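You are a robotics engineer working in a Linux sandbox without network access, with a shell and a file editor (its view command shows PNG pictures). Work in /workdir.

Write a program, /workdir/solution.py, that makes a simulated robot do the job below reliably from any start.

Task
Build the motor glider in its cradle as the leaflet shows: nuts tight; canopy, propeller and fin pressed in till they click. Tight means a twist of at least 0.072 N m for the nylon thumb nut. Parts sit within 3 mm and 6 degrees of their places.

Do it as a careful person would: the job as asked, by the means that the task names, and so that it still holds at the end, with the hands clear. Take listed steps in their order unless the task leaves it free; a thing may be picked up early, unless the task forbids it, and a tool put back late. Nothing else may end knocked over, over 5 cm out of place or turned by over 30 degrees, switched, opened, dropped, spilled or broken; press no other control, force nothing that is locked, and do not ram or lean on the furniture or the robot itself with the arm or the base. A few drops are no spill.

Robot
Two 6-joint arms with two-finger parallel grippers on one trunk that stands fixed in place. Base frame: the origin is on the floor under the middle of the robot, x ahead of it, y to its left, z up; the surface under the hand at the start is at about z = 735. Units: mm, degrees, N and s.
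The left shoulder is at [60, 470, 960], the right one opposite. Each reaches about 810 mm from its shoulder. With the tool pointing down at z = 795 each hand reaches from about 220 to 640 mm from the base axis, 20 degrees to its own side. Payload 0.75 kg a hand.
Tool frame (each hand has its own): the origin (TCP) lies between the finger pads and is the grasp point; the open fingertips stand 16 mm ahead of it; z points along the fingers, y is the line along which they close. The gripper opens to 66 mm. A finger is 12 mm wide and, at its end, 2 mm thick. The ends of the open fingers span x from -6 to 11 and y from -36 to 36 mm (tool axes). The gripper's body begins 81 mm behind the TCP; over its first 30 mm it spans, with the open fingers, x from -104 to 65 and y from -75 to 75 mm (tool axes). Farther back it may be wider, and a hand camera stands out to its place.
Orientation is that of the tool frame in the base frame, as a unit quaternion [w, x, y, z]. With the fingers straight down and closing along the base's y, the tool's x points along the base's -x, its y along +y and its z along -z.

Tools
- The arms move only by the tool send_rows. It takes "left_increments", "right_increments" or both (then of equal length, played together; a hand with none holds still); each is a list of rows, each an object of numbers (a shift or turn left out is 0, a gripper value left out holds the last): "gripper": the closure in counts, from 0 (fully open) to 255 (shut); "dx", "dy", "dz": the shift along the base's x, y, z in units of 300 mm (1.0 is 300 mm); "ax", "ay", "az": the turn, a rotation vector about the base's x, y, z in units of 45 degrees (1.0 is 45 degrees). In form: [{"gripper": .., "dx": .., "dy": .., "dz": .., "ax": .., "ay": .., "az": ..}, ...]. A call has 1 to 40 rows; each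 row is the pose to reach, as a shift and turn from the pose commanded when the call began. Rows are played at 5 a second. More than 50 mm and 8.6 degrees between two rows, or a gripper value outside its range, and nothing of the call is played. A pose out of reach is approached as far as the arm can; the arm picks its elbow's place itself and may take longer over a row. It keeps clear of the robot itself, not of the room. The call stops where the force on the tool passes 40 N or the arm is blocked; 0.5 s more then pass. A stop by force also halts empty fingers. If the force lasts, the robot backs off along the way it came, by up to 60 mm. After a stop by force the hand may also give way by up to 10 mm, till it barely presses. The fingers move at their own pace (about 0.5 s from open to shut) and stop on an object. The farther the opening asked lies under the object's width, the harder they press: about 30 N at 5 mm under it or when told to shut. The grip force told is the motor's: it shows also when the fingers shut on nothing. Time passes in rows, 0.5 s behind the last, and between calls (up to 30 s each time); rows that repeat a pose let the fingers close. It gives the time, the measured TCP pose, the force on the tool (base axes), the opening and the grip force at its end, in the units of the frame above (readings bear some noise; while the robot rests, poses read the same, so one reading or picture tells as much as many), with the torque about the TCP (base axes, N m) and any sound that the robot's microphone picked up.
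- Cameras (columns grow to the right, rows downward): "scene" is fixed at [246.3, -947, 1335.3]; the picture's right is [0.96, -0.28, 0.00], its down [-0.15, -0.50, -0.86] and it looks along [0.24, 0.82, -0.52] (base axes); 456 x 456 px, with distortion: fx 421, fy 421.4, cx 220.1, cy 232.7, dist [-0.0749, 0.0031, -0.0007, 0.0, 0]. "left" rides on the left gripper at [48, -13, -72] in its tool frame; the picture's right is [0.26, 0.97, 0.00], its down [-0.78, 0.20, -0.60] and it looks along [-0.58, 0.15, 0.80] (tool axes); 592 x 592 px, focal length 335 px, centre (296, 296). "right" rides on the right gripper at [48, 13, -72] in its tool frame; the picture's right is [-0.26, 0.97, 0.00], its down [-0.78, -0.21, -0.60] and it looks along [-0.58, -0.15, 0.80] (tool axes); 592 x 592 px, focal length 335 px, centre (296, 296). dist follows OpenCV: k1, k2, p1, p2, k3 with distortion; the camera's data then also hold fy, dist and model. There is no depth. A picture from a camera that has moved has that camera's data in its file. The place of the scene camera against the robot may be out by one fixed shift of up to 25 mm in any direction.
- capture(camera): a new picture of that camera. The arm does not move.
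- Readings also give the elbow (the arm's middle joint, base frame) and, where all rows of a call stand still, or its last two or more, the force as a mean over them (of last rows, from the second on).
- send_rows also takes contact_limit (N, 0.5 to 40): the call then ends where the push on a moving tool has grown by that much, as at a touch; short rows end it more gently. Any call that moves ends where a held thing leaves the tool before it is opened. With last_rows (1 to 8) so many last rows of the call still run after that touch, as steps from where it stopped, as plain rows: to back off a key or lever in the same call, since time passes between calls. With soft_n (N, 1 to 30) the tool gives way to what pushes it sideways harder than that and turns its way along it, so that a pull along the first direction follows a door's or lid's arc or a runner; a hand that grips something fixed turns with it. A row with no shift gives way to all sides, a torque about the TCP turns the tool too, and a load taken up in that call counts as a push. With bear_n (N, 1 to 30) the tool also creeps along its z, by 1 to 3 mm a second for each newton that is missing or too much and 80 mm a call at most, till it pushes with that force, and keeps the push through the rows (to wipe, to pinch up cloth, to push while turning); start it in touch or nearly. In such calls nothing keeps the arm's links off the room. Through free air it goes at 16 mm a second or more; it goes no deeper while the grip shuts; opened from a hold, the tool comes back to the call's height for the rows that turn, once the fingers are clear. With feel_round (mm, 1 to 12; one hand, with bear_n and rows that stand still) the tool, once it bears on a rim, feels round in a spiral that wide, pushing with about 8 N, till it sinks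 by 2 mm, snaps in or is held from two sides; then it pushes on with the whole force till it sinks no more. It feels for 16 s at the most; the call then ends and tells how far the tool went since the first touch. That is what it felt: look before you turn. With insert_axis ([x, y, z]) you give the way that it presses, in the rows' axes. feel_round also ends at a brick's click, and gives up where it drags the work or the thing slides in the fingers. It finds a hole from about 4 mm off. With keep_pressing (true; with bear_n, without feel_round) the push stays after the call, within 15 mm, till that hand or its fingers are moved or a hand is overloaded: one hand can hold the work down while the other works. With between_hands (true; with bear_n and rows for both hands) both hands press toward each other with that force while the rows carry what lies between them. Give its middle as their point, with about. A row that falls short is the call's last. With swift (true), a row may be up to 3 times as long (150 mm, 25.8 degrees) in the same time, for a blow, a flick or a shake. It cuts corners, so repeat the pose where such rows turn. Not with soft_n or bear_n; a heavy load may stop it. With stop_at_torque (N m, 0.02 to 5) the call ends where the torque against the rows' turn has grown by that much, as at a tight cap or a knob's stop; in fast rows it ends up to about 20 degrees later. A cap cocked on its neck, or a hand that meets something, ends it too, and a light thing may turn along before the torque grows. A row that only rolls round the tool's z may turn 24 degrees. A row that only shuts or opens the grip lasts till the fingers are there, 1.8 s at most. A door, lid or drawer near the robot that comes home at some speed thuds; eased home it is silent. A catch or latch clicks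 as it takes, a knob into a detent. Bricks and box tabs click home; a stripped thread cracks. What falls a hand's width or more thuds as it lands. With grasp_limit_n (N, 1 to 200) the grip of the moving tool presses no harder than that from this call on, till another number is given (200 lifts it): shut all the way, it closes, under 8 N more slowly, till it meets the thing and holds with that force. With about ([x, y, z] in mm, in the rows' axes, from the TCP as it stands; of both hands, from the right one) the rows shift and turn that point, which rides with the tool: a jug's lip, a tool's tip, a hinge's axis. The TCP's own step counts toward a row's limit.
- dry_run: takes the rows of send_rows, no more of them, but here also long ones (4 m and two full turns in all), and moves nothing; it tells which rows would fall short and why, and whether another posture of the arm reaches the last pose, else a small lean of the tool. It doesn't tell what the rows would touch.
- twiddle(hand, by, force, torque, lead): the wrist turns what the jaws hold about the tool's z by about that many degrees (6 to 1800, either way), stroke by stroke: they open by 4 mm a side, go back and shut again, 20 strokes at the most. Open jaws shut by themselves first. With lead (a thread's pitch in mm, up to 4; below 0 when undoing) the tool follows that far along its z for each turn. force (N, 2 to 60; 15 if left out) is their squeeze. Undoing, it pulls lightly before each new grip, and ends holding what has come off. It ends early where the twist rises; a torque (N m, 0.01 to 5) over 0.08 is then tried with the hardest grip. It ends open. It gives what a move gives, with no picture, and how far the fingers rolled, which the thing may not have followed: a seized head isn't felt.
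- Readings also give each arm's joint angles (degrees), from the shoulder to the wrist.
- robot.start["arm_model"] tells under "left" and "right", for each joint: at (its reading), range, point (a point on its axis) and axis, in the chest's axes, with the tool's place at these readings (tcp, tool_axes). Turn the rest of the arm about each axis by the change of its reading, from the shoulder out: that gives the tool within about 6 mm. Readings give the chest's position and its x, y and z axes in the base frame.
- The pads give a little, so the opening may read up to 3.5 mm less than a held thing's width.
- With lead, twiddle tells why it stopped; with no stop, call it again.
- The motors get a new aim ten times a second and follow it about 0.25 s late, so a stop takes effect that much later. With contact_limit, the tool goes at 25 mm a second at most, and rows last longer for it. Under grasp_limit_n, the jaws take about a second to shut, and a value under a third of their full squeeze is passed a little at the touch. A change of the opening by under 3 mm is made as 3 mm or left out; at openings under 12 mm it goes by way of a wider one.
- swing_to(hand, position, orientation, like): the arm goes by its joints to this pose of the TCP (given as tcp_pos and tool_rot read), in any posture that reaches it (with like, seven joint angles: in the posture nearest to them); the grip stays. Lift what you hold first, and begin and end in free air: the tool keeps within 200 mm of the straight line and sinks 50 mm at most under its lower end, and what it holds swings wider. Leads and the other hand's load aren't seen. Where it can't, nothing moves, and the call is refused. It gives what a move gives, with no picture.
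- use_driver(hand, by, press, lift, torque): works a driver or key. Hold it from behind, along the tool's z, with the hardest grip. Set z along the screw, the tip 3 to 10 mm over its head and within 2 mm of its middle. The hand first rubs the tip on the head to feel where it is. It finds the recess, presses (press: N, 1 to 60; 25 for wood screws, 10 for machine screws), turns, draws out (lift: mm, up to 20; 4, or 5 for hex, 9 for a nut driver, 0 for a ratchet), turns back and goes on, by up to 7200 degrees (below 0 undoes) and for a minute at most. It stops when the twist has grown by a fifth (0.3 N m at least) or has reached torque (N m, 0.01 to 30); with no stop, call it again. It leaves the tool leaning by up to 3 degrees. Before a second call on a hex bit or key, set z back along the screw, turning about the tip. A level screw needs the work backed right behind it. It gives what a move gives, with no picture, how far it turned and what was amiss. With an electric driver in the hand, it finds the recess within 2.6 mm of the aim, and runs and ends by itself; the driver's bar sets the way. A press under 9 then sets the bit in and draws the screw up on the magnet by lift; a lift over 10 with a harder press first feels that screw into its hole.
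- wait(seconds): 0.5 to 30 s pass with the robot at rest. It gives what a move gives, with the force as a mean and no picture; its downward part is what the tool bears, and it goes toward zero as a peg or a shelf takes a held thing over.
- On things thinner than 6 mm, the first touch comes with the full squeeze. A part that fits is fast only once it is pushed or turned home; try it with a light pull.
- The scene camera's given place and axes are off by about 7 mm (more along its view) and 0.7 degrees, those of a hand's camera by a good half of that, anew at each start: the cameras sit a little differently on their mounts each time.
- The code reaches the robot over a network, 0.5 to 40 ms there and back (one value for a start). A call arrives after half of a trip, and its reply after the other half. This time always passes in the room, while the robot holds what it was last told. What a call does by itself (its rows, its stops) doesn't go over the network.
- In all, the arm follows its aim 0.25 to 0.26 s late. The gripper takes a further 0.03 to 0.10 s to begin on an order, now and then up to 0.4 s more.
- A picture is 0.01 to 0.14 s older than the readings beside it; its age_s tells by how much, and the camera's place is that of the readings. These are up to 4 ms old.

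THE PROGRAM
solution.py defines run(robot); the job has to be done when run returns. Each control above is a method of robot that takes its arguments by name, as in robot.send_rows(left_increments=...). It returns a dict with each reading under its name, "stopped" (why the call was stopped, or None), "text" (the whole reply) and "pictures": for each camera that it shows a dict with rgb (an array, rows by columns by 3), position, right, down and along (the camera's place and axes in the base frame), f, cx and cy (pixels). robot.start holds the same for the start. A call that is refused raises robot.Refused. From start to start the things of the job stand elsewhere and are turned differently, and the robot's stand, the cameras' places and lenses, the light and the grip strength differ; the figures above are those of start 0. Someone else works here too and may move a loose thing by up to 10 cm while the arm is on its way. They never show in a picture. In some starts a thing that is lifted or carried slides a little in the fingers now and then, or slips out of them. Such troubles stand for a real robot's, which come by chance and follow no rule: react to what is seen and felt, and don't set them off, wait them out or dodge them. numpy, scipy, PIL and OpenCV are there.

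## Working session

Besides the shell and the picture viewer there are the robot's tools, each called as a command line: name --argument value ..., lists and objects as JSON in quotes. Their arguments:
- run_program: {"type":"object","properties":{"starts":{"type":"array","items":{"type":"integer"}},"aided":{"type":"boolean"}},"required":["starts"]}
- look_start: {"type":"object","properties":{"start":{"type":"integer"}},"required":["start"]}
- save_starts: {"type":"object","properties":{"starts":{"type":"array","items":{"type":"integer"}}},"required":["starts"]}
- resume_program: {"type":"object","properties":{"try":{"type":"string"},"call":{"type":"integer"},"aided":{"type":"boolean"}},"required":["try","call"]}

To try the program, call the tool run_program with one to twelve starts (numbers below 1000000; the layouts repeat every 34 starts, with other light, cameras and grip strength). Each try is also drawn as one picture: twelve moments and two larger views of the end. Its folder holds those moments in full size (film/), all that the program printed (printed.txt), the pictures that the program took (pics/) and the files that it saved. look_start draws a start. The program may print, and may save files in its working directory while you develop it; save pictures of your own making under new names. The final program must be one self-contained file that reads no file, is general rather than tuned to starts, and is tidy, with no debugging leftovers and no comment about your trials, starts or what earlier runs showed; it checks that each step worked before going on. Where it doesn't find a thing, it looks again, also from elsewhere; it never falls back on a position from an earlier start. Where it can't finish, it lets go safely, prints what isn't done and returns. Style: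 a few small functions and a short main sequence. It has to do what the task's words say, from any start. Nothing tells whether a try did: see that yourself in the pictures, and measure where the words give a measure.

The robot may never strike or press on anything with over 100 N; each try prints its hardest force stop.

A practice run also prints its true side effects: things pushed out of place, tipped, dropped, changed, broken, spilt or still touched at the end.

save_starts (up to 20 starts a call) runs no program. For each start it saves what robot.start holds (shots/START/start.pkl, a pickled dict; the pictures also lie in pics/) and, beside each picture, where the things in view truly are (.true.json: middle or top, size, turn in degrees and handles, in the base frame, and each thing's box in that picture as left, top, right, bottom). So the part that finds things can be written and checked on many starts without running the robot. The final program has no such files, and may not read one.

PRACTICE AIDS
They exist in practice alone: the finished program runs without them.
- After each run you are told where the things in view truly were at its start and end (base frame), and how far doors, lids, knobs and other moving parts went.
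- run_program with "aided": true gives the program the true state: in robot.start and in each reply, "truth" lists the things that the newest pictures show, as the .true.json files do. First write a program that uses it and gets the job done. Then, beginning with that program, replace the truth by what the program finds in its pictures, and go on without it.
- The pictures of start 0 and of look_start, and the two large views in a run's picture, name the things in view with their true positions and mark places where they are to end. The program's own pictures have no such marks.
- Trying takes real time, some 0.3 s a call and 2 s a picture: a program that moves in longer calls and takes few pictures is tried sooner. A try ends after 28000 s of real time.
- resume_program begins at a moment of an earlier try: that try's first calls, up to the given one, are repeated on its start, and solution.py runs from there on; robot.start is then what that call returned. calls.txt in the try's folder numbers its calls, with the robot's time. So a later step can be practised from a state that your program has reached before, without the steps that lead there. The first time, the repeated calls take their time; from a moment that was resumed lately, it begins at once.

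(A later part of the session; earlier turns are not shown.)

```bash
cd /workdir; for r in 048_start{188,189,190,191,193,194,195,196,198,204} 049_start{0,1,2,3,34,35} 050_start{34,68,6,40,74}; do echo "== $r"; awk '/CHECKPOINT over8/{p=1} /CHECKPOINT done8/{p=0} p' runs/$r/log.txt | grep -E "peck|offset|push|!!|TROUB|tamp" | head -14 | cut -d' ' -f4- | sed 's/offset/o/; s/ 0\. *\]/]/; s/  */ /g' | cut -c1-60 | tr '\n' '|' | cut -c1-560; echo; done
```

```text
== 048_start188
!! {'heard': 'pop'}|peck 1.76 [ 0.73 -0.68] [-0.1 0.6 1.3]|o 16.35 [ 0.65 -0.15] [ 3.02 -1.61 -0.53]|push 2 -0.98 [-1.53 -0.01] [-1.1 0.2 5.3]|

== 048_start189
peck 0.02 [ 0.07 -0.6] [0.5 0.7 0.7]|o 13.69 [ 0.02 -0.66] [ 1.83 -0.05 -0.04]|push 2 -0.59 [-1.17 -0.92] [-2.5 -1.6 4.6]|

== 048_start190
peck 1.82 [-0.73 -1.57] [-1.4 -2.9 3.9]|o 17.69 [-0.34 -1.84] [ 2.47 -2.54 -1.25]|!! {'heard': 'pop'}|peck -0.36 [-1.2 -0.5] [-1.2 -0.3 0.2]|o 14.82 [-0.76 0.3] [5.27 2.16 0.37]|push 2 -1.71 [-0.21 -1.56] [-1.7 -1.3 3.7]|

== 048_start191
peck 3.07 [0.38 0.68] [-0.1 0.2 1.1]|peck 4.06 [ 0.36 -0.37] [-0.7 0.5 0.6]|!! {'heard': 'pop'}|peck 5.69 [-0.84 1.13] [0. 0.5 2.5]|o 21.10 [-0.68 1.95] [ 4.09 -0.53 -0.3 ]|peck 4.12 [0.73 0.97] [-1.4 0.7 2.3]|peck 3.71 [ 0.56 -0.07] [1.8 0.5 2.1]|peck 1.67 [ 0.1 -0.01] [-1.9 -0.3 0.7]|o 18.14 [-0.61 -0.18] [5.2 1.63 1.68]|peck 2.18 [0.23 1.53] [-0.5 -0.8 1.9]|o 15.95 [0.24 1.29] [ 3.3 -0.46 -0.07]|push 2 -0.11 [-0.62 -0.68] [-2.5 -2.1 5.1]|!! {'heard': 'pop'}|

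== 048_start193
peck 1.90 [ 1.15 -1.89] [-1.8 -1.8 3.4]|o 15.87 [ 1.15 -1.71] [-0.23 -0.18 -0.16]|!! stopped in row 3 (right hand): the held thing left the to|TROUBLE install stopped in row 3 (right hand): the held thin|TROUBLE install the wing is not seen in its seat|TROUBLE install not found: wing|TROUBLE install not found: wing|TROUBLE install not found: wing|TROUBLE install not found: wing|TROUBLE install not found: wing|TROUBLE install not found: wing|TROUBLE install not found: wing|

== 048_start194
peck -0.27 [ 0.34 -0.9] [-2.1 -0.9 0. ]|o 13.02 [ 0.11 -0.91] [ 2.9 -0.12 -0.2 ]|push 2 -1.45 [-0.99 -1.21] [-3.5 -1.5 3.2]|

== 048_start195
peck 0.30 [-0.07 -0.27] [ 0.4 -1.2 1.4]|o 14.44 [ 0.06 -0.17] [1.27 0.04 0.14]|push 2 -3.33 [-1.42 0.51] [ 2.4 -2.7 2.8]|

== 048_start196
peck 0.32 [ 0.2 -0.03] [-0.2 -0.7 0.4]|o 14.09 [0.01 0.58] [ 2.24 -1.7 -0.43]|!! {'heard': 'pop'}|push 2 -1.39 [-1.51 -0.2] [-2.4 1. 4.2]|!! {'heard': 'pop'}|

== 048_start198
peck 0.34 [-0.29 -0.24] [-0.6 0.4 0.8]|o 15.93 [ 0.05 -0.2] [ 5.21 -0.39 -0.48]|push 2 -2.97 [ 0.06 -2.52] [-3.3 -2. 3. ]|

== 048_start204
peck 2.15 [ 0.52 -1.03] [-0.9 -1.6 2.8]|o 16.54 [ 0.34 -1.58] [-0.03 -0.14 -0.38]|peck -0.27 [-0.16 0.44] [ 0. -0.2 0. ]|o 13.91 [0.09 0.83] [ 4.88 -0.38 -0.05]|push 2 -0.92 [-0.85 -1.5] [-1.6 -0.9 3.3]|

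== 049_start0
peck 1.31 [ 1.3 -0.4] [0.3 0.6 1.1]|o 14.99 [ 1.5 -0.7] [ 2.5 -1. -1.1]|push 2 -2.00 [-1.5 -1.3] [-2.1 -1.2 5. ]|

== 049_start1
peck 1.30 [1.2 0.1] [-0.2 0.6 1.1]|o 14.25 [ 1. -0.1] [ 0.5 -0.2 -0. ]|push 2 -2.50 [ 0.4 -0.8] [ 0.4 -0.2 3. ]|

== 049_start2
peck 0.24 [ 0.5 -0.2] [0.5 1.2 0.6]|o 13.52 [ 0.4 -0.5] [ 1.2 -0.1 -0.2]|push 2 -1.84 [-0.6 -1.7] [-1.3 -0.1 3.2]|

== 049_start3
peck 0.74 [ 0.7 -0.3] [-0.1 -0.8 0.7]|o 15.05 [ 0.6 -0.6] [ 2.1 -0. 0.3]|push 2 -0.52 [-1. -1.3] [-2.3 -1.3 4.6]|

== 049_start34
peck -2.24 [-0.2 -0.8] [0.4 0.5 1. ]|o 11.78 [-0.4 -0.7] [ 1.3 -0.4 -0. ]|push 2 -0.84 [-0.9 -2.4] [-2.5 -2.7 2.7]|

== 049_start35
peck 1.70 [ 0.4 -2.] [-2.6 -0.8 2.3]|o 19.05 [ 0.6 -2.2] [ 5.3 -0.1 -0.1]|peck 0.22 [-0. 0.4] [-0.6 0.7 -0.1]|o 13.82 [0.3 0.6] [ 1.7 -0.9 0. ]|push 2 -2.65 [-0.1 -1.8] [-1.3 -0.4 2.9]|

== 050_start34
peck -0.63 [ 0.75 -0.19] [-0.1 0.7 0.9]|o 12.76 [ 0.47 -0.11] [ 2. -0.07 -0.36]|push 2 -2.10 [-1.44 -1.73] [-2.5 -0.9 2.9]|

== 050_start68
peck 0.27 [ 0.12 -0.35] [1. 0.5 1.3]|o 14.04 [ 0.07 -0.27] [ 1.57 0.02 -0.28]|push 2 0.09 [-0.72 -1.] [-0.6 -0.3 3.1]|

== 050_start6
peck -0.88 [ 1.85 -0.85] [0.9 0.4 0.3]|o 14.60 [ 1.12 -0.97] [ 4.08 -0.26 -0.33]|push 2 -2.13 [-1.53 -2.03] [-3.3 -1. 4. ]|

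== 050_start40
peck 3.87 [ 2.26 -0.7] [-0.5 0.7 2. ]|peck 1.00 [-0.58 -0.67] [0.4 0.2 1.8]|o 15.73 [-0.78 -0.21] [ 1.58 0.1 -0.37]|push 2 -1.50 [-1.2 -1.26] [-1.5 0.1 3.7]|

== 050_start74
peck 4.27 [ 2.69 -1.13] [-1.1 -0.9 2.2]|peck 2.63 [-0.15 -0.4] [ 0.9 -1.5 2.3]|o 19.28 [-0.25 0.19] [3.52 0.21 0.4 ]|peck 2.71 [0.08 0.66] [0. 1. 1.]|o 15.46 [-0.65 0.9] [ 1.64 0.4 -0.03]|push 2 -0.68 [ 0.37 -0.59] [0.2 0.2 4. ]|
```

```bash
cd /workdir; W=140; awk '/CHECKPOINT done0/{p=1} /CHECKPOINT done1$|CHECKPOINT done1 /{p=0} p' runs/048_start193/log.txt | grep -v -E ' look . new| try | hint |rehearsed' | cut -d' ' -f3- | sed 's/  */ /g' | cut -c1-130 | head -100
```

```text
v22 CHECKPOINT done0 52
v22 PLAN receiver left 16 True 14.99 15.09 [14.53 96.86 54.22]
v23 measure receiver [(40, 49), (38, 49)] [ 0.17 0.14 -0.02 -0.01 -0.01 -1.61]
v24 measure receiver [(45, 65), (49, 65)] [ 0.1 -0.06 -0.07 0.02 -0.03 0.67]
v24 arrived [-1.16 -0.59 -0.08 0.45 0.07 0.22] [-1.1 0.7 -0.8]
v24 gripped 13.00 27.90 14 [-2.08 -0.47 0.07] [-0.5 1.1 1.3]
v25 load receiver [(36, 44), (29, 54)] [-0.78 0.01 0.34 1.38 0.01 0.4 ]
v25 lift [0. 0. 0.] 25
v26 load receiver [(38, 44), (30, 45)] [-0.21 0.02 0.34 0.02 -0.15 0. ]
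v26 glider [(180, 190)] [-0.63 0.63 0.06 -0. -0.27 0.17]
v26 offset 42.62 [ 0.85 -1.86 0. ] [-0.91 1.07 -0.13]
v27 load receiver [(24, 43), (17, 50)] [-0.01 0.02 -0.01 0.01 0.42 0. ]
v27 glider [(164, 223)] [-0.55 0.69 0.01 -0.01 -0.13 0.11]
v27 offset 17.66 [0.76 0.96 0. ] [ 0.45 -0.07 -0.1 ]
v27 CHECKPOINT over1 67
v27 peck 4.09 [-0.23 -0.74 0. ] [0. 1.5 6.1]
v27 peck 3.16 [-0.78 1.9 0. ] [-3.2 5.7 5.1]
v27 peck 3.76 [-1. 0.49 0. ] [-1.8 4.4 4.7]
v28 load receiver [(15, 20), (21, 43)] [-0.01 0.02 -0.05 0.01 -0.08 -0.01]
v28 glider [(117, 210)] [ 0.82 0.71 -2.42 0.01 0.03 -0.01]
v28 offset 9.65 [-2.16 0.28 0. ] [-0.36 -0.09 -0.32]
v28 peck 4.99 [0.81 0.11 0. ] [-2.9 3.1 6.7]
v28 peck 4.49 [0.29 0.05 0. ] [-3.8 4.2 6.1]
v28 peck 5.40 [ 0.9 -0.92 0. ] [-2.6 1.7 5.4]
v29 load receiver [(16, 43), (4, 26)] [-0.01 -0.01 0.01 0.01 -0.05 -0.02]
v29 glider [(130, 230), (169, 258)] [ 0.79 9.2 -2.78 -0.3 0.4 0.03]
v29 offset 9.23 [ 0.81 -9.31 0. ] [ 0.27 -0.56 0.03]
v29 peck 4.85 [-0.3 0.84 0. ] [-3.6 2.6 6.6]
v29 peck 5.39 [-0.29 0.11 0. ] [-1.4 2.3 4.9]
v29 peck 5.13 [-0.09 -1.06 0. ] [-1.8 2.7 5.6]
v30 load receiver [(16, 43), (7, 26)] [-0. 0.04 -0.04 -0.04 0.37 -0. ]
v30 glider [(120, 227), (149, 264), (183, 253)] [-0.58 15.72 -3.58 -0.28 0.25 0.01]
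v30 offset 9.34 [ 1.19 -7.61 0. ] [ 0.2 0. -0.07]
v31 load receiver [(28, 43), (29, 43)] [ 0.02 -0.05 0.01 0.04 -0.19 -0.02]
v31 glider [(179, 206)] [-0.59 15.63 0.09 -0.01 -0.05 0. ]
v31 offset 34.36 [-2.02 -3.05 0. ] [-0.12 0.7 -0.09]
v32 load receiver [(19, 44), (24, 46)] [-0.04 -0.01 0.01 0.02 0.24 -0. ]
v32 glider [(154, 227)] [-0.68 15.63 0.02 -0.01 -0.03 0.03]
v32 offset 17.26 [-0.41 0.23 0. ] [-0.16 -0.04 0. ]
v32 CHECKPOINT over1 85
v32 peck 4.30 [-0.62 -1.09 0. ] [-2.3 2.3 6.2]
v32 peck 3.78 [0.31 1.69 0. ] [-3.4 4.2 6.6]
v32 peck 3.17 [ 0.02 -0. 0. ] [-2.3 3.1 5.8]
v33 load receiver [(14, 20), (4, 23)] [-0. 0.01 -0.03 0.01 -0.04 -0.01]
v33 glider [(129, 208)] [ 0.81 15.66 -2.59 0.19 0.08 0.01]
v33 offset 9.53 [-1.4 0.1 0. ] [-0.32 -0.04 0.21]
v33 peck 4.91 [0.89 0.19 0. ] [-2.3 3.3 6.3]
v33 peck 4.26 [ 0.11 -0.04 0. ] [-2. 3.7 7.2]
v33 peck 3.87 [0.56 0.11 0. ] [-3.4 3.9 7. ]
v34 load receiver [(15, 21), (1, 21)] [-0. 0.04 -0.04 0.01 0.2 -0.01]
v34 glider [(117, 223), (114, 265)] [ 0.65 16.04 1.99 0.33 0.45 0.1 ]
v34 offset 2.78 [ 0.65 -0.25 0. ] [ 0.09 -0.25 0.14]
v34 push 2 0.07 [ 1.24 -0.72 0. ] [-0.1 2.2 9.4]
v35 glider [(164, 277), (211, 295)] [ 0.52 23.96 0.13 -0.03 -0.21 0.03]
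v35 seated receiver (12, 34) (44, 71) [-0.7 0.82 8.94 -2.15 -0.54 0.14]
v35 TROUBLE install the receiver does not sit right
v35 PLAN receiver left 24 True 7.22 5.04 [ 15.57 119.95 54.13]
v36 measure receiver [(36, 50), (37, 50)] [ 1.41 -3.85 0.3 -1.88 1.76 0.11]
v37 measure receiver [(29, 44), (35, 51)] [-0.78 -0.31 -0.61 3.32 3.91 0.62]
v37 arrived [-0.03 2.27 0.62 0.4 0.04 0.53] [-0.7 0.6 0.4]
v37 arrived [ 0.37 -2.09 2.05 -0.18 -0.23 0.09] [ 0.2 -0.7 0.5]
v37 arrived [-0.22 -0.01 -0.42 0.03 0.02 -0.35] [0.3 0.4 2.4]
v37 gripped 13.00 28.10 14 [-0.2 -0.1 -2.41] [ 1.3 -1.1 3. ]
v38 load receiver [(10, 28), (22, 50)] [-0.04 0.3 -0.07 -0.77 0.04 -0.11]
v38 lift [0. 0. 0.] 36
v39 load receiver [(11, 40), (16, 40)] [-0.17 0.13 -0.13 -0.05 -0.04 0. ]
v39 glider [(90, 93)] [-0.7 24.03 0.17 0. 0.11 -0.02]
v39 offset 35.03 [-1.34 -1.59 0. ] [ 0.09 0.22 -0.17]
v40 load receiver [(20, 40), (25, 45)] [-0.11 0.11 0.25 -0.05 -1.98 0.04]
v40 glider [(75, 88)] [-0.38 24.06 0.06 -0.01 0.2 -0.01]
v40 offset 17.66 [0.23 0.65 0. ] [ 1.96 -0.26 0.27]
v40 CHECKPOINT over1 118
v40 peck 4.25 [1.07 0.63 0. ] [-1.7 2.8 5.8]
v40 peck 4.45 [1.39 2.23 0. ] [-0.6 2.8 5.7]
v40 peck 3.27 [0.28 2.8 0. ] [-1.5 4.1 6.2]
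v41 load receiver [(4, 20), (21, 35)] [-0.22 0.02 -0.12 0.03 -0.09 0.01]
v41 glider [(49, 94)] [ 0.31 23.99 -0.05 0.66 -0.16 0.03]
v41 offset 7.52 [-0.27 2.72 0. ] [-0.52 0.52 0.25]
v41 peck 5.69 [ 0.74 -0.26 0. ] [-1.8 4.7 8.5]
v41 peck 4.28 [-0.23 -0.6 0. ] [-0.2 1. 4.5]
v41 peck 4.48 [0.74 0.15 0. ] [-2.3 3.4 6.6]
v42 load receiver [(6, 30), (21, 37)] [ 0.38 0.04 0.08 -0.03 0.36 0. ]
v42 glider [(52, 74)] [ 0.88 25.21 -0.75 0.34 -0.16 -0.01]
v42 offset 8.72 [ 0.16 -0.93 0. ] [ 0.32 0.01 -0.09]
v42 peck 5.30 [0.26 1.8 0. ] [-1. 3.2 7.4]
v42 peck 4.13 [-1.54 1.85 0. ] [-3.3 5.7 8.2]
v42 peck 4.87 [-0.07 -0.48 0. ] [-3.3 5.4 7.4]
v43 load receiver [(17, 41), (19, 35)] [ 0.18 0.29 -0.1 -0.14 0.42 0.03]
v43 glider [(53, 73)] [ 0.32 25.58 -1.74 -0.04 -0.14 -0.04]
v43 offset 9.04 [ 0.45 -0.89 0. ] [ 0.06 -0.18 0.08]
v44 load receiver [(12, 41), (20, 53)] [ 0.02 0.1 -0.04 -0.07 -0.01 0.02]
v44 glider [(62, 96), (74, 79)] [ 0.67 30.7 0.12 0. -0.04 -0.03]
v44 offset 32.61 [-4.99 -6.03 0. ] [ 0.47 0.53 -0.33]
v45 load receiver [(12, 40), (34, 49)] [-0.15 0.13 -0.11 -0.06 -0.16 0.01]
v45 glider [(87, 94)] [ 0.67 30.63 0.09 -0. 0.03 -0.04]
v45 offset 17.42 [-0.82 0.38 0. ] [-0.2 0.01 -0.2 ]
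v45 CHECKPOINT over1 136
v45 peck 3.45 [0.85 0.78 0. ] [-2. 2.1 5.6]
v45 peck 3.48 [0.44 3.4 0. ] [-2.9 4.5 7.4]
v45 peck 3.32 [0.64 0.67 0. ] [-2.1 2.2 5.6]
```

```bash
cd /workdir; wc -l src/*; cat src/a_geom.py src/b_model.py
```

```text
   204 src/a_geom.py
   106 src/b_model.py
   260 src/c_view.py
   291 src/d_arm.py
   107 src/e_kit.py
   207 src/f_plan.py
   342 src/g_find.py
   383 src/h_job.py
   192 src/i_main.py
  2092 total
"""Builds the motor glider in its cradle.

All places are in the board's frame: the origin is the middle of the board's top, x points away from the robot, y toward
the glider's nose and z up. Units are mm, degrees and N. The hand cameras find their own place from the board's grid,
which calibrates each arm as it works; parts are measured by fitting their outlines to the pictures.
"""
import collections
import contextlib
import functools
import itertools
import re

import cv2
import numpy as np
from numpy.linalg import inv, norm
from scipy.spatial import ConvexHull

X, Y, Z = np.eye(3)
HOOKS = []  #DEV
def note(*a): [h(*a) for h in HOOKS]  #DEV


class Trouble(Exception):
    """A step did not work out."""


# ---------------------------------------------------------------- geometry

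def rot(vector):
    """Rotation matrix of a rotation vector in degrees."""
    return cv2.Rodrigues(np.radians(np.asarray(vector, float)))[0]


def rotvec(matrix):
    return np.degrees(cv2.Rodrigues(np.ascontiguousarray(matrix[:3, :3]))[0].ravel())


def pose(place=(0, 0, 0), turn=(0, 0, 0)):
    """4 x 4 pose from a place and a rotation vector or matrix."""
    result = np.eye(4)
    result[:3, :3] = turn if np.ndim(turn) == 2 else rot(turn)
    result[:3, 3] = place
    return result


def apply(frame, points):
    return np.asarray(points, float) @ frame[:3, :3].T + frame[:3, 3]


def moved(frame, step, about=None):
    """The frame shifted by step[:3] and turned by step[3:] (if given) about a point, both in the outer axes."""
    about = frame[:3, 3] if about is None else np.asarray(about, float)
    turn = rot(step[3:]) if len(step) > 3 else np.eye(3)
    return pose(about + step[:3] + turn @ (frame[:3, 3] - about), turn @ frame[:3, :3])


def between(start, end, about=None):
    """The step with which moved() takes start to end."""
    about = start[:3, 3] if about is None else np.asarray(about, float)
    change = end @ inv(start)
    return np.r_[apply(change, about) - about, rotvec(change)]


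def unit(vectors):
    return vectors / np.maximum(norm(vectors, axis=-1, keepdims=True), 1e-12)


def heading(frame): return np.degrees(np.arctan2(frame[1, 0], frame[0, 0]))  #DEV
def angle(a, b):
    return np.degrees(np.arccos(np.clip(unit(a) @ unit(b), -1, 1)))


class Solid:
    """A convex body. Its tint tells how its colour stands out from what is round it (None: its outline isn't used)."""

    def __init__(self, points, tint=None):
        hull = ConvexHull(np.asarray(points, float))
        normals = hull.equations[:, :3]
        pairs = [(i, j) for i, row in enumerate(hull.neighbors) for j in row if j > i and normals[i] @ normals[j] < 0.999999]
        self.tint = tint
        self.points = hull.points[hull.vertices]
        self.faces = hull.points[hull.simplices]
        walls = np.c_[np.r_[np.eye(3), -np.eye(3)], np.r_[-hull.max_bound, hull.min_bound]]
        self.planes = np.unique(np.r_[hull.equations, walls].round(5), axis=0)
        self.ends = np.array([hull.points[np.intersect1d(*hull.simplices[list(pair)])] for pair in pairs])
        self.sides = normals[np.array(pairs)]
        self.middle = (self.points.min(0) + self.points.max(0)) / 2
        self.radius = norm(self.points - self.middle, axis=1).max()

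    def hit(self, eye, rays):
        """How far along each unit ray from the eye the body begins (inf where the ray misses it)."""
        result = np.full(len(rays), np.inf)
        near = norm(np.cross(rays, self.middle - eye), axis=1) < self.radius
        slope = rays[near] @ self.planes[:, :3].T + 1e-12
        reach = -(self.planes[:, :3] @ eye + self.planes[:, 3]) / slope
        enter, leave = np.where(slope < 0, reach, 0).max(1), np.where(slope > 0, reach, np.inf).min(1)
        result[near] = np.where(enter < leave, enter, np.inf)
        return result

    def distance(self, points):
        """A lower bound of each point's distance from the body, negative inside."""
        return (points @ self.planes[:, :3].T + self.planes[:, 3]).max(1)

    def outline(self, eye):
        """The edges that bound the body as seen from the eye, each running with the body on its left."""
        facing = np.einsum('ijk,ik->ij', self.sides, eye - self.ends[:, 0]) > 0
        ends = self.ends[facing[:, 0] != facing[:, 1]]
        left = np.cross(ends[:, 1] - ends[:, 0], self.points.mean(0) - ends[:, 0])
        return np.where((np.sum(left * (eye - ends[:, 0]), 1) > 0)[:, None, None], ends, ends[:, ::-1])


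class Mark:
    """A flat patch on a surface; its corners run anticlockwise as seen from outside.

    Where it is the top of a wall (1) or the mouth of a pocket (-1), only edges that hide their wall are used.
    """

    def __init__(self, corners, tint, sides=None, wall=0):
        corners = np.asarray(corners, float)
        self.corners, self.tint, self.sides, self.wall = corners, tint, sides, wall
        self.normal = unit(np.cross(corners, np.roll(corners, -1, 0)).sum(0))
        self.ends = np.stack([corners, np.roll(corners, -1, 0)], 1)[slice(None) if sides is None else list(sides)]

    def at(self, frame):
        return Mark(apply(frame, self.corners), self.tint, self.sides, self.wall)

    def outline(self, eye):
        sights, walls = unit(eye - self.ends.mean(1)), unit(np.cross(self.ends[:, 1] - self.ends[:, 0], self.normal))
        return self.ends[(sights @ self.normal > 0.15) & (self.wall * np.sum(sights * walls, 1) < 0.04)]


class Shape:
    """Solids and marks in one frame."""

    def __init__(self, solids, marks=()):
        self.solids, self.marks = list(solids), list(marks)
        self.points = np.vstack([solid.points for solid in self.solids])
        self.low, self.high = self.points.min(0), self.points.max(0)
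        self.middle = (self.low + self.high) / 2

    def at(self, frame):
        return Shape([Solid(apply(frame, solid.points), solid.tint) for solid in self.solids], [mark.at(frame) for mark in self.marks])

    def cloud(self, spacing):
        """Points all over the solids' surfaces."""
        patches = [self.points]
        for face in np.vstack([solid.faces for solid in self.solids]):
            count = int(norm(face - np.roll(face, 1, 0), axis=1).max() / spacing) + 1
            a, b = np.triu_indices(count + 1)
            patches.append(np.c_[a, b - a, count - b] @ face / count)
        points = np.vstack(patches)
        return np.r_[self.points, points[np.unique((points / spacing).round(), axis=0, return_index=True)[1]]]

    def distance(self, points, slack):
        """The least room between the shape and points with a slack round each; more than 25 mm is told as 25."""
        near = np.all((points > self.low - 30) & (points < self.high + 30), 1)
        points, slack = points[near], slack[near]
        return min((solid.distance(points) - slack).min(initial=25.0) for solid in self.solids) if near.any() else 25.0


def spread(*deviations):
    return np.diag(np.square(np.array(deviations, float)))


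def turned(covariance, frame):
    """A covariance of steps along the frame's own axes, for steps along the outer ones."""
    axes = np.kron(np.eye(2), frame[:3, :3])
    return axes @ covariance @ axes.T


def corners(xs, ys, zs):
    return np.array(list(itertools.product(xs, ys, zs)), float)


def bevelled(length, width, height, bevel):
    """Corners of a box that stands on the origin, with its edges cut back."""
    half = np.array([length, width, height]) / 2
    return np.vstack([corners(*[(-s, s) for s in half - bevel * (1 - axis)]) for axis in np.eye(3)]) + half * Z


def ring(radius, x, y, z, count=20):
    turns = np.arange(count) * 2 * np.pi / count
    return np.c_[x + radius * np.cos(turns), y + radius * np.sin(turns), np.full(count, z)]


def rectangle(x, y, z, size_x, size_y):
    return np.array([(-1, -1, 0), (1, -1, 0), (1, 1, 0), (-1, 1, 0)]) * (size_x / 2, size_y / 2, 0) + (x, y, z)


def mirrored(points, axis):
    points = np.asarray(points, float)
    return np.vstack([points, points * (1 - 2 * axis)])


def lathe(profile, count):
    """Points of a body turned about y, from (y, radius) pairs."""
    return np.vstack([ring(radius, 0, 0, y, count) for y, radius in profile])[:, [0, 2, 1]]


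def oval(y, half_width, low, high, roundness, turns):
    """A cross-section between a box (roundness 0) and an ellipse (1), at the given angles."""
    sides = np.c_[np.cos(np.radians(turns)), np.sin(np.radians(turns))].round(9)
    across, up = (np.sign(sides) * np.abs(sides) ** roundness).T
    return np.c_[half_width * across, np.full(len(up), y), (high + low + (high - low) * up) / 2]
from a_geom import *  #DEV


# ---------------------------------------------------------------- the kit and the hand
# Each part is drawn as it sits in the finished glider: y toward the nose, z up.

DARK, WHITE, PALE = (-0.33, -0.33, -0.33), (0.8, 0.3, -0.1), (1.0, 0.0, -0.6)
RED, YELLOW, BLUE, ORANGE = (1.0, -0.7, -0.5), (0.6, 0.4, -1.0), (0.9, -3.0, 1.9), (1.0, -0.2, -0.8)
BOARD_HALF, BOARD_THICKNESS = np.array([195.0, 450.0]), 12.0
GRID = (np.array([-172.27, -123.05, -73.89, -24.84, 24.79, 73.93, 123.11, 172.23]),
        np.array([-422.16, -372.39, -322.61, -272.72, -223.09, -174.15, -124.38, -74.62, -24.89,
                  24.98, 74.73, 124.45, 174.16, 223.79, 272.82, 322.55, 372.27, 422.07]))
DECK, STUDS = 64.0, (50.0, 6.0)
PINCH = np.array([4.2, 0.0, 14.6])


def cylinder(radius, y, low, high, tint=None, count=10):
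    return Solid(np.r_[ring(radius, 0, y, low, count), ring(radius, 0, y, high, count)], tint)


def fuselage_shape():
    stations = [(170, 22, 38), (-20, 22.1, 38), (-142.4, 11.1, 44), (-207, 9.1, 46)]
    sections = [np.r_[corners((-w, w), [y], (DECK, keel + 8)), corners((8 - w, w - 8), [y], [keel])] for y, w, keel in stations]
    turns = np.arange(0, 360, 22.5)
    nose = np.r_[oval(170, 21.1, 37, 71.3, 0.35, turns), oval(185, 20.2, 37.2, 72.7, 0.8, turns), oval(200, 13.5, 42.5, 69.5, 1, turns)]
    saddle = np.r_[corners((-22, 22), (76.6, -22), [DECK]), corners((-20, 20), (76.6, -5), [80])]
    solids = [Solid(np.r_[a, b]) for a, b in zip(sections, sections[1:])] + [Solid(nose, RED), Solid(saddle)]
    solids += [cylinder(2, y, 80, 100) for y in STUDS] + [cylinder(2, y, DECK, 68) for y in (-153, -199)]
    rear = [(side * w, y, DECK) for side in (-1, 1) for y, w, _ in stations[1:][::-side]]
    marks = [Mark(rectangle(0, 123.5, DECK, 44.1, 93), WHITE, (1, 3), 1), Mark(rear, WHITE, range(5), 1), Mark(rectangle(0, 160, DECK, 40, 20), WHITE, [2])]
    pockets = [(136, 17, 45), (96, 15, 23), (-39, 11.9, 22.9), (-71, 11.9, 22.9), (-176, 5.6, 26.8)]
    marks += [Mark(rectangle(0, y, DECK, width, length), DARK, wall=-1) for y, width, length in pockets]
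    return Shape(solids, marks + [Mark(oval(200, 3.2, 52.8, 59.2, 1, -turns), (-1.0, 0.5, 0.5))])


def blocks(*ranges):
    return Shape([Solid(corners(*block)) for block in ranges])


def canopy_shape():
    arches = [(46, 20.7, 10.4), (33.3, 21.5, 18.9), (5.7, 21.5, 25.3), (-25.4, 21.5, 24.3), (-46, 21.2, 18)]
    return Shape([Solid(np.vstack([oval(y, w, -h, h, 0.75, np.arange(0, 181, 15)) for y, w, h in arches]), DARK)])


def propeller_shape():
    blade = np.array([(x, 6.1 + side * sweep + skin, side * chord) for x, sweep, chord in ((12, -1.9, 3.8), (29, -1.7, 5.6), (53, -0.25, 2.2))
                      for side in (-1, 1) for skin in (-0.5, 0.5)])
    spinner = lathe([(0, 13), (16.3, 13), (24, 10.7), (30.1, 6.1), (33, 1.5)], 16)
    return Shape([Solid(spinner, WHITE), Solid(lathe([(0, 2), (-9, 2), (-12, 0.8)], 8)), Solid(blade, DARK), Solid(blade * (-1, 1, -1), DARK)])


def tailplane_shape():
    outline = mirrored([(12, 30.1), (79.7, 8.1), (85.9, -2.1), (85.9, -23.9), (77.5, -29)], X[:2])
    marks = [Mark(rectangle(0, 0, 5, 5.6, 26.8), DARK), Mark(rectangle(0, -8, 5, 124.2, 34), (0.0, 0.6, 0.4), (1, 3))]
    return Shape([Solid([(x, y, z) for x, y in outline for z in (0, 5)], PALE)], marks + [Mark(ring(2.25, 0, y, 5, 10), DARK) for y in (-23, 23)])


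def fin_shape():
    outline = [(29.7, 16), (-5.4, 77.9), (-12.1, 83.7), (-29.8, 83.7), (-36, 77.6), (-31.9, 16)]
    return Shape([Solid([(x, y, z) for y, z in outline for x in (-2.5, 2.5)], RED), Solid(corners((-2.5, 2.5), (-13, 13), (0, 16)), RED)])


def wing_shape():
    half = np.array([(16, 40.1, 2.2), (16, 33.8, 7.5), (16, 16.6, 9.5), (16, -38.2, 1.2), (16, 32.3, 0),
                     (218.7, 32.8, 15.5), (218.7, 28.5, 19.7), (218.7, 16.7, 21), (218.7, -21, 14.8), (218.7, 27.4, 14.9),
                     (231, 27.2, 16.8), (231, 15.7, 18.4), (231, -11.1, 14.6)])
    marks = [Mark(ring(2.4, 0, y, 9, 10), DARK) for y in (-22, 22)] + [Mark([(-7, 30, 9), (7, 30, 9), (0, 38, 9)], RED)]
    return Shape([Solid(corners((-16, 16), (-38, 40), (0, 9)), PALE), Solid(half, PALE), Solid(half * (-1, 1, 1), PALE)], marks)


def servo_shape():
    return Shape([Solid(bevelled(11, 22, 20, 1.3), BLUE), cylinder(4.5, -5, 20, 24), Solid(corners((-9, 9), (-7.2, -2.8), (24.3, 25.7)), WHITE)])


def nut_shape():
    body = np.vstack([ring(radius, 0, 0, z, 22)[:, [1, 0, 2]] for radius, z in ((6.7, 0), (7.75, 1), (7.75, 11), (6.7, 12))])
    return Shape([Solid(body, ORANGE)], [Mark(ring(2.2, 0, 0, z, 10)[::way], (-1.0, 0.0, 0.3)) for z, way in ((12, 1), (0, -1))])


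GROUND = blocks(((-250, 500), (-800, 800), (-60, -BOARD_THICKNESS)), ((-195, 195), (-450, 450), (-BOARD_THICKNESS, 0)),
                ((-250, 500), (635, 900), (-60, 205)))
BEAM = blocks(((-100, 188), (-700, 700), (750, 837)))
STANDS = blocks(((-19, 49), (135, 155), (0, 56)), ((-19, 49), (-10, 10), (0, 56)), ((-5, 35), (-205, -185), (0, 46)),
                ((-5, 35), (-220, -208), (0, 59)), ((-15, 19), (369, 389), (0, 10)), ((89, 111), (-400, -370), (0, 10)),
                ((-29, -21), (-301, -269), (0, 10)), ((61, 69), (-301, -269), (0, 10)), ((-142, -88), (-18, 18), (0, 12)))
FUSELAGE, WING = fuselage_shape(), wing_shape()
FUSELAGE_HOME, WING_HOME = pose((15, 0, 0)), pose((-114, 0, 12), (0, 0, 90))
MAT = Mark(rectangle(0, 0, 0, 384, 894), (-1.0, -0.1, 0.9))
FINGER = (np.array([(-0.8, 0, 15), (-0.8, 1.6, 15), (9.2, 0, 14.3), (9.2, 1.6, 14.3),
                    (-19.1, 5, -36.9), (-19.1, 25.2, -36.9), (20, 5, -39.6), (20, 25.2, -39.6)]),
          np.r_[corners((-21, 19), (5, 26), [-33]), corners((-27, 25), (5, 27), (-41, -55)), corners((-22, 19), (6, 27), [-81])])
PALM = Shape(blocks(((-24, 24), (-75, 75), (-115, -81)), ((24, 50), (-24, 24), (-100, -86)), ((-106, -24), (-26, 26), (-150, -100)),
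                    ((-32, 32), (-36, 36), (-230, -115))).solids
             + [Solid([(x, y, z) for x, z in ((56, -72), (67, -83), (57, -95), (45, -84)) for y in (-26, 26)])])
FINGER_CLOUD, PALM_CLOUD = np.r_[Shape([Solid(FINGER[0])]).cloud(2.5), Shape([Solid(FINGER[1])]).cloud(6)], PALM.cloud(8)


def fingers(gap):
    return Shape([Solid((piece + gap / 2 * Y) * (1, side, 1), tint) for side in (-1, 1) for piece, tint in zip(FINGER, (DARK, None))])


@functools.lru_cache(64)
def hand_cloud(gap):
    """Points over the hand in the tool's frame, and the room that each needs beyond the fingertips'."""
    points = np.r_[mirrored(FINGER_CLOUD + gap / 2 * Y, Y), PALM_CLOUD]
    return points, np.clip(-points[:, 2] / 20, 0, 5)
```

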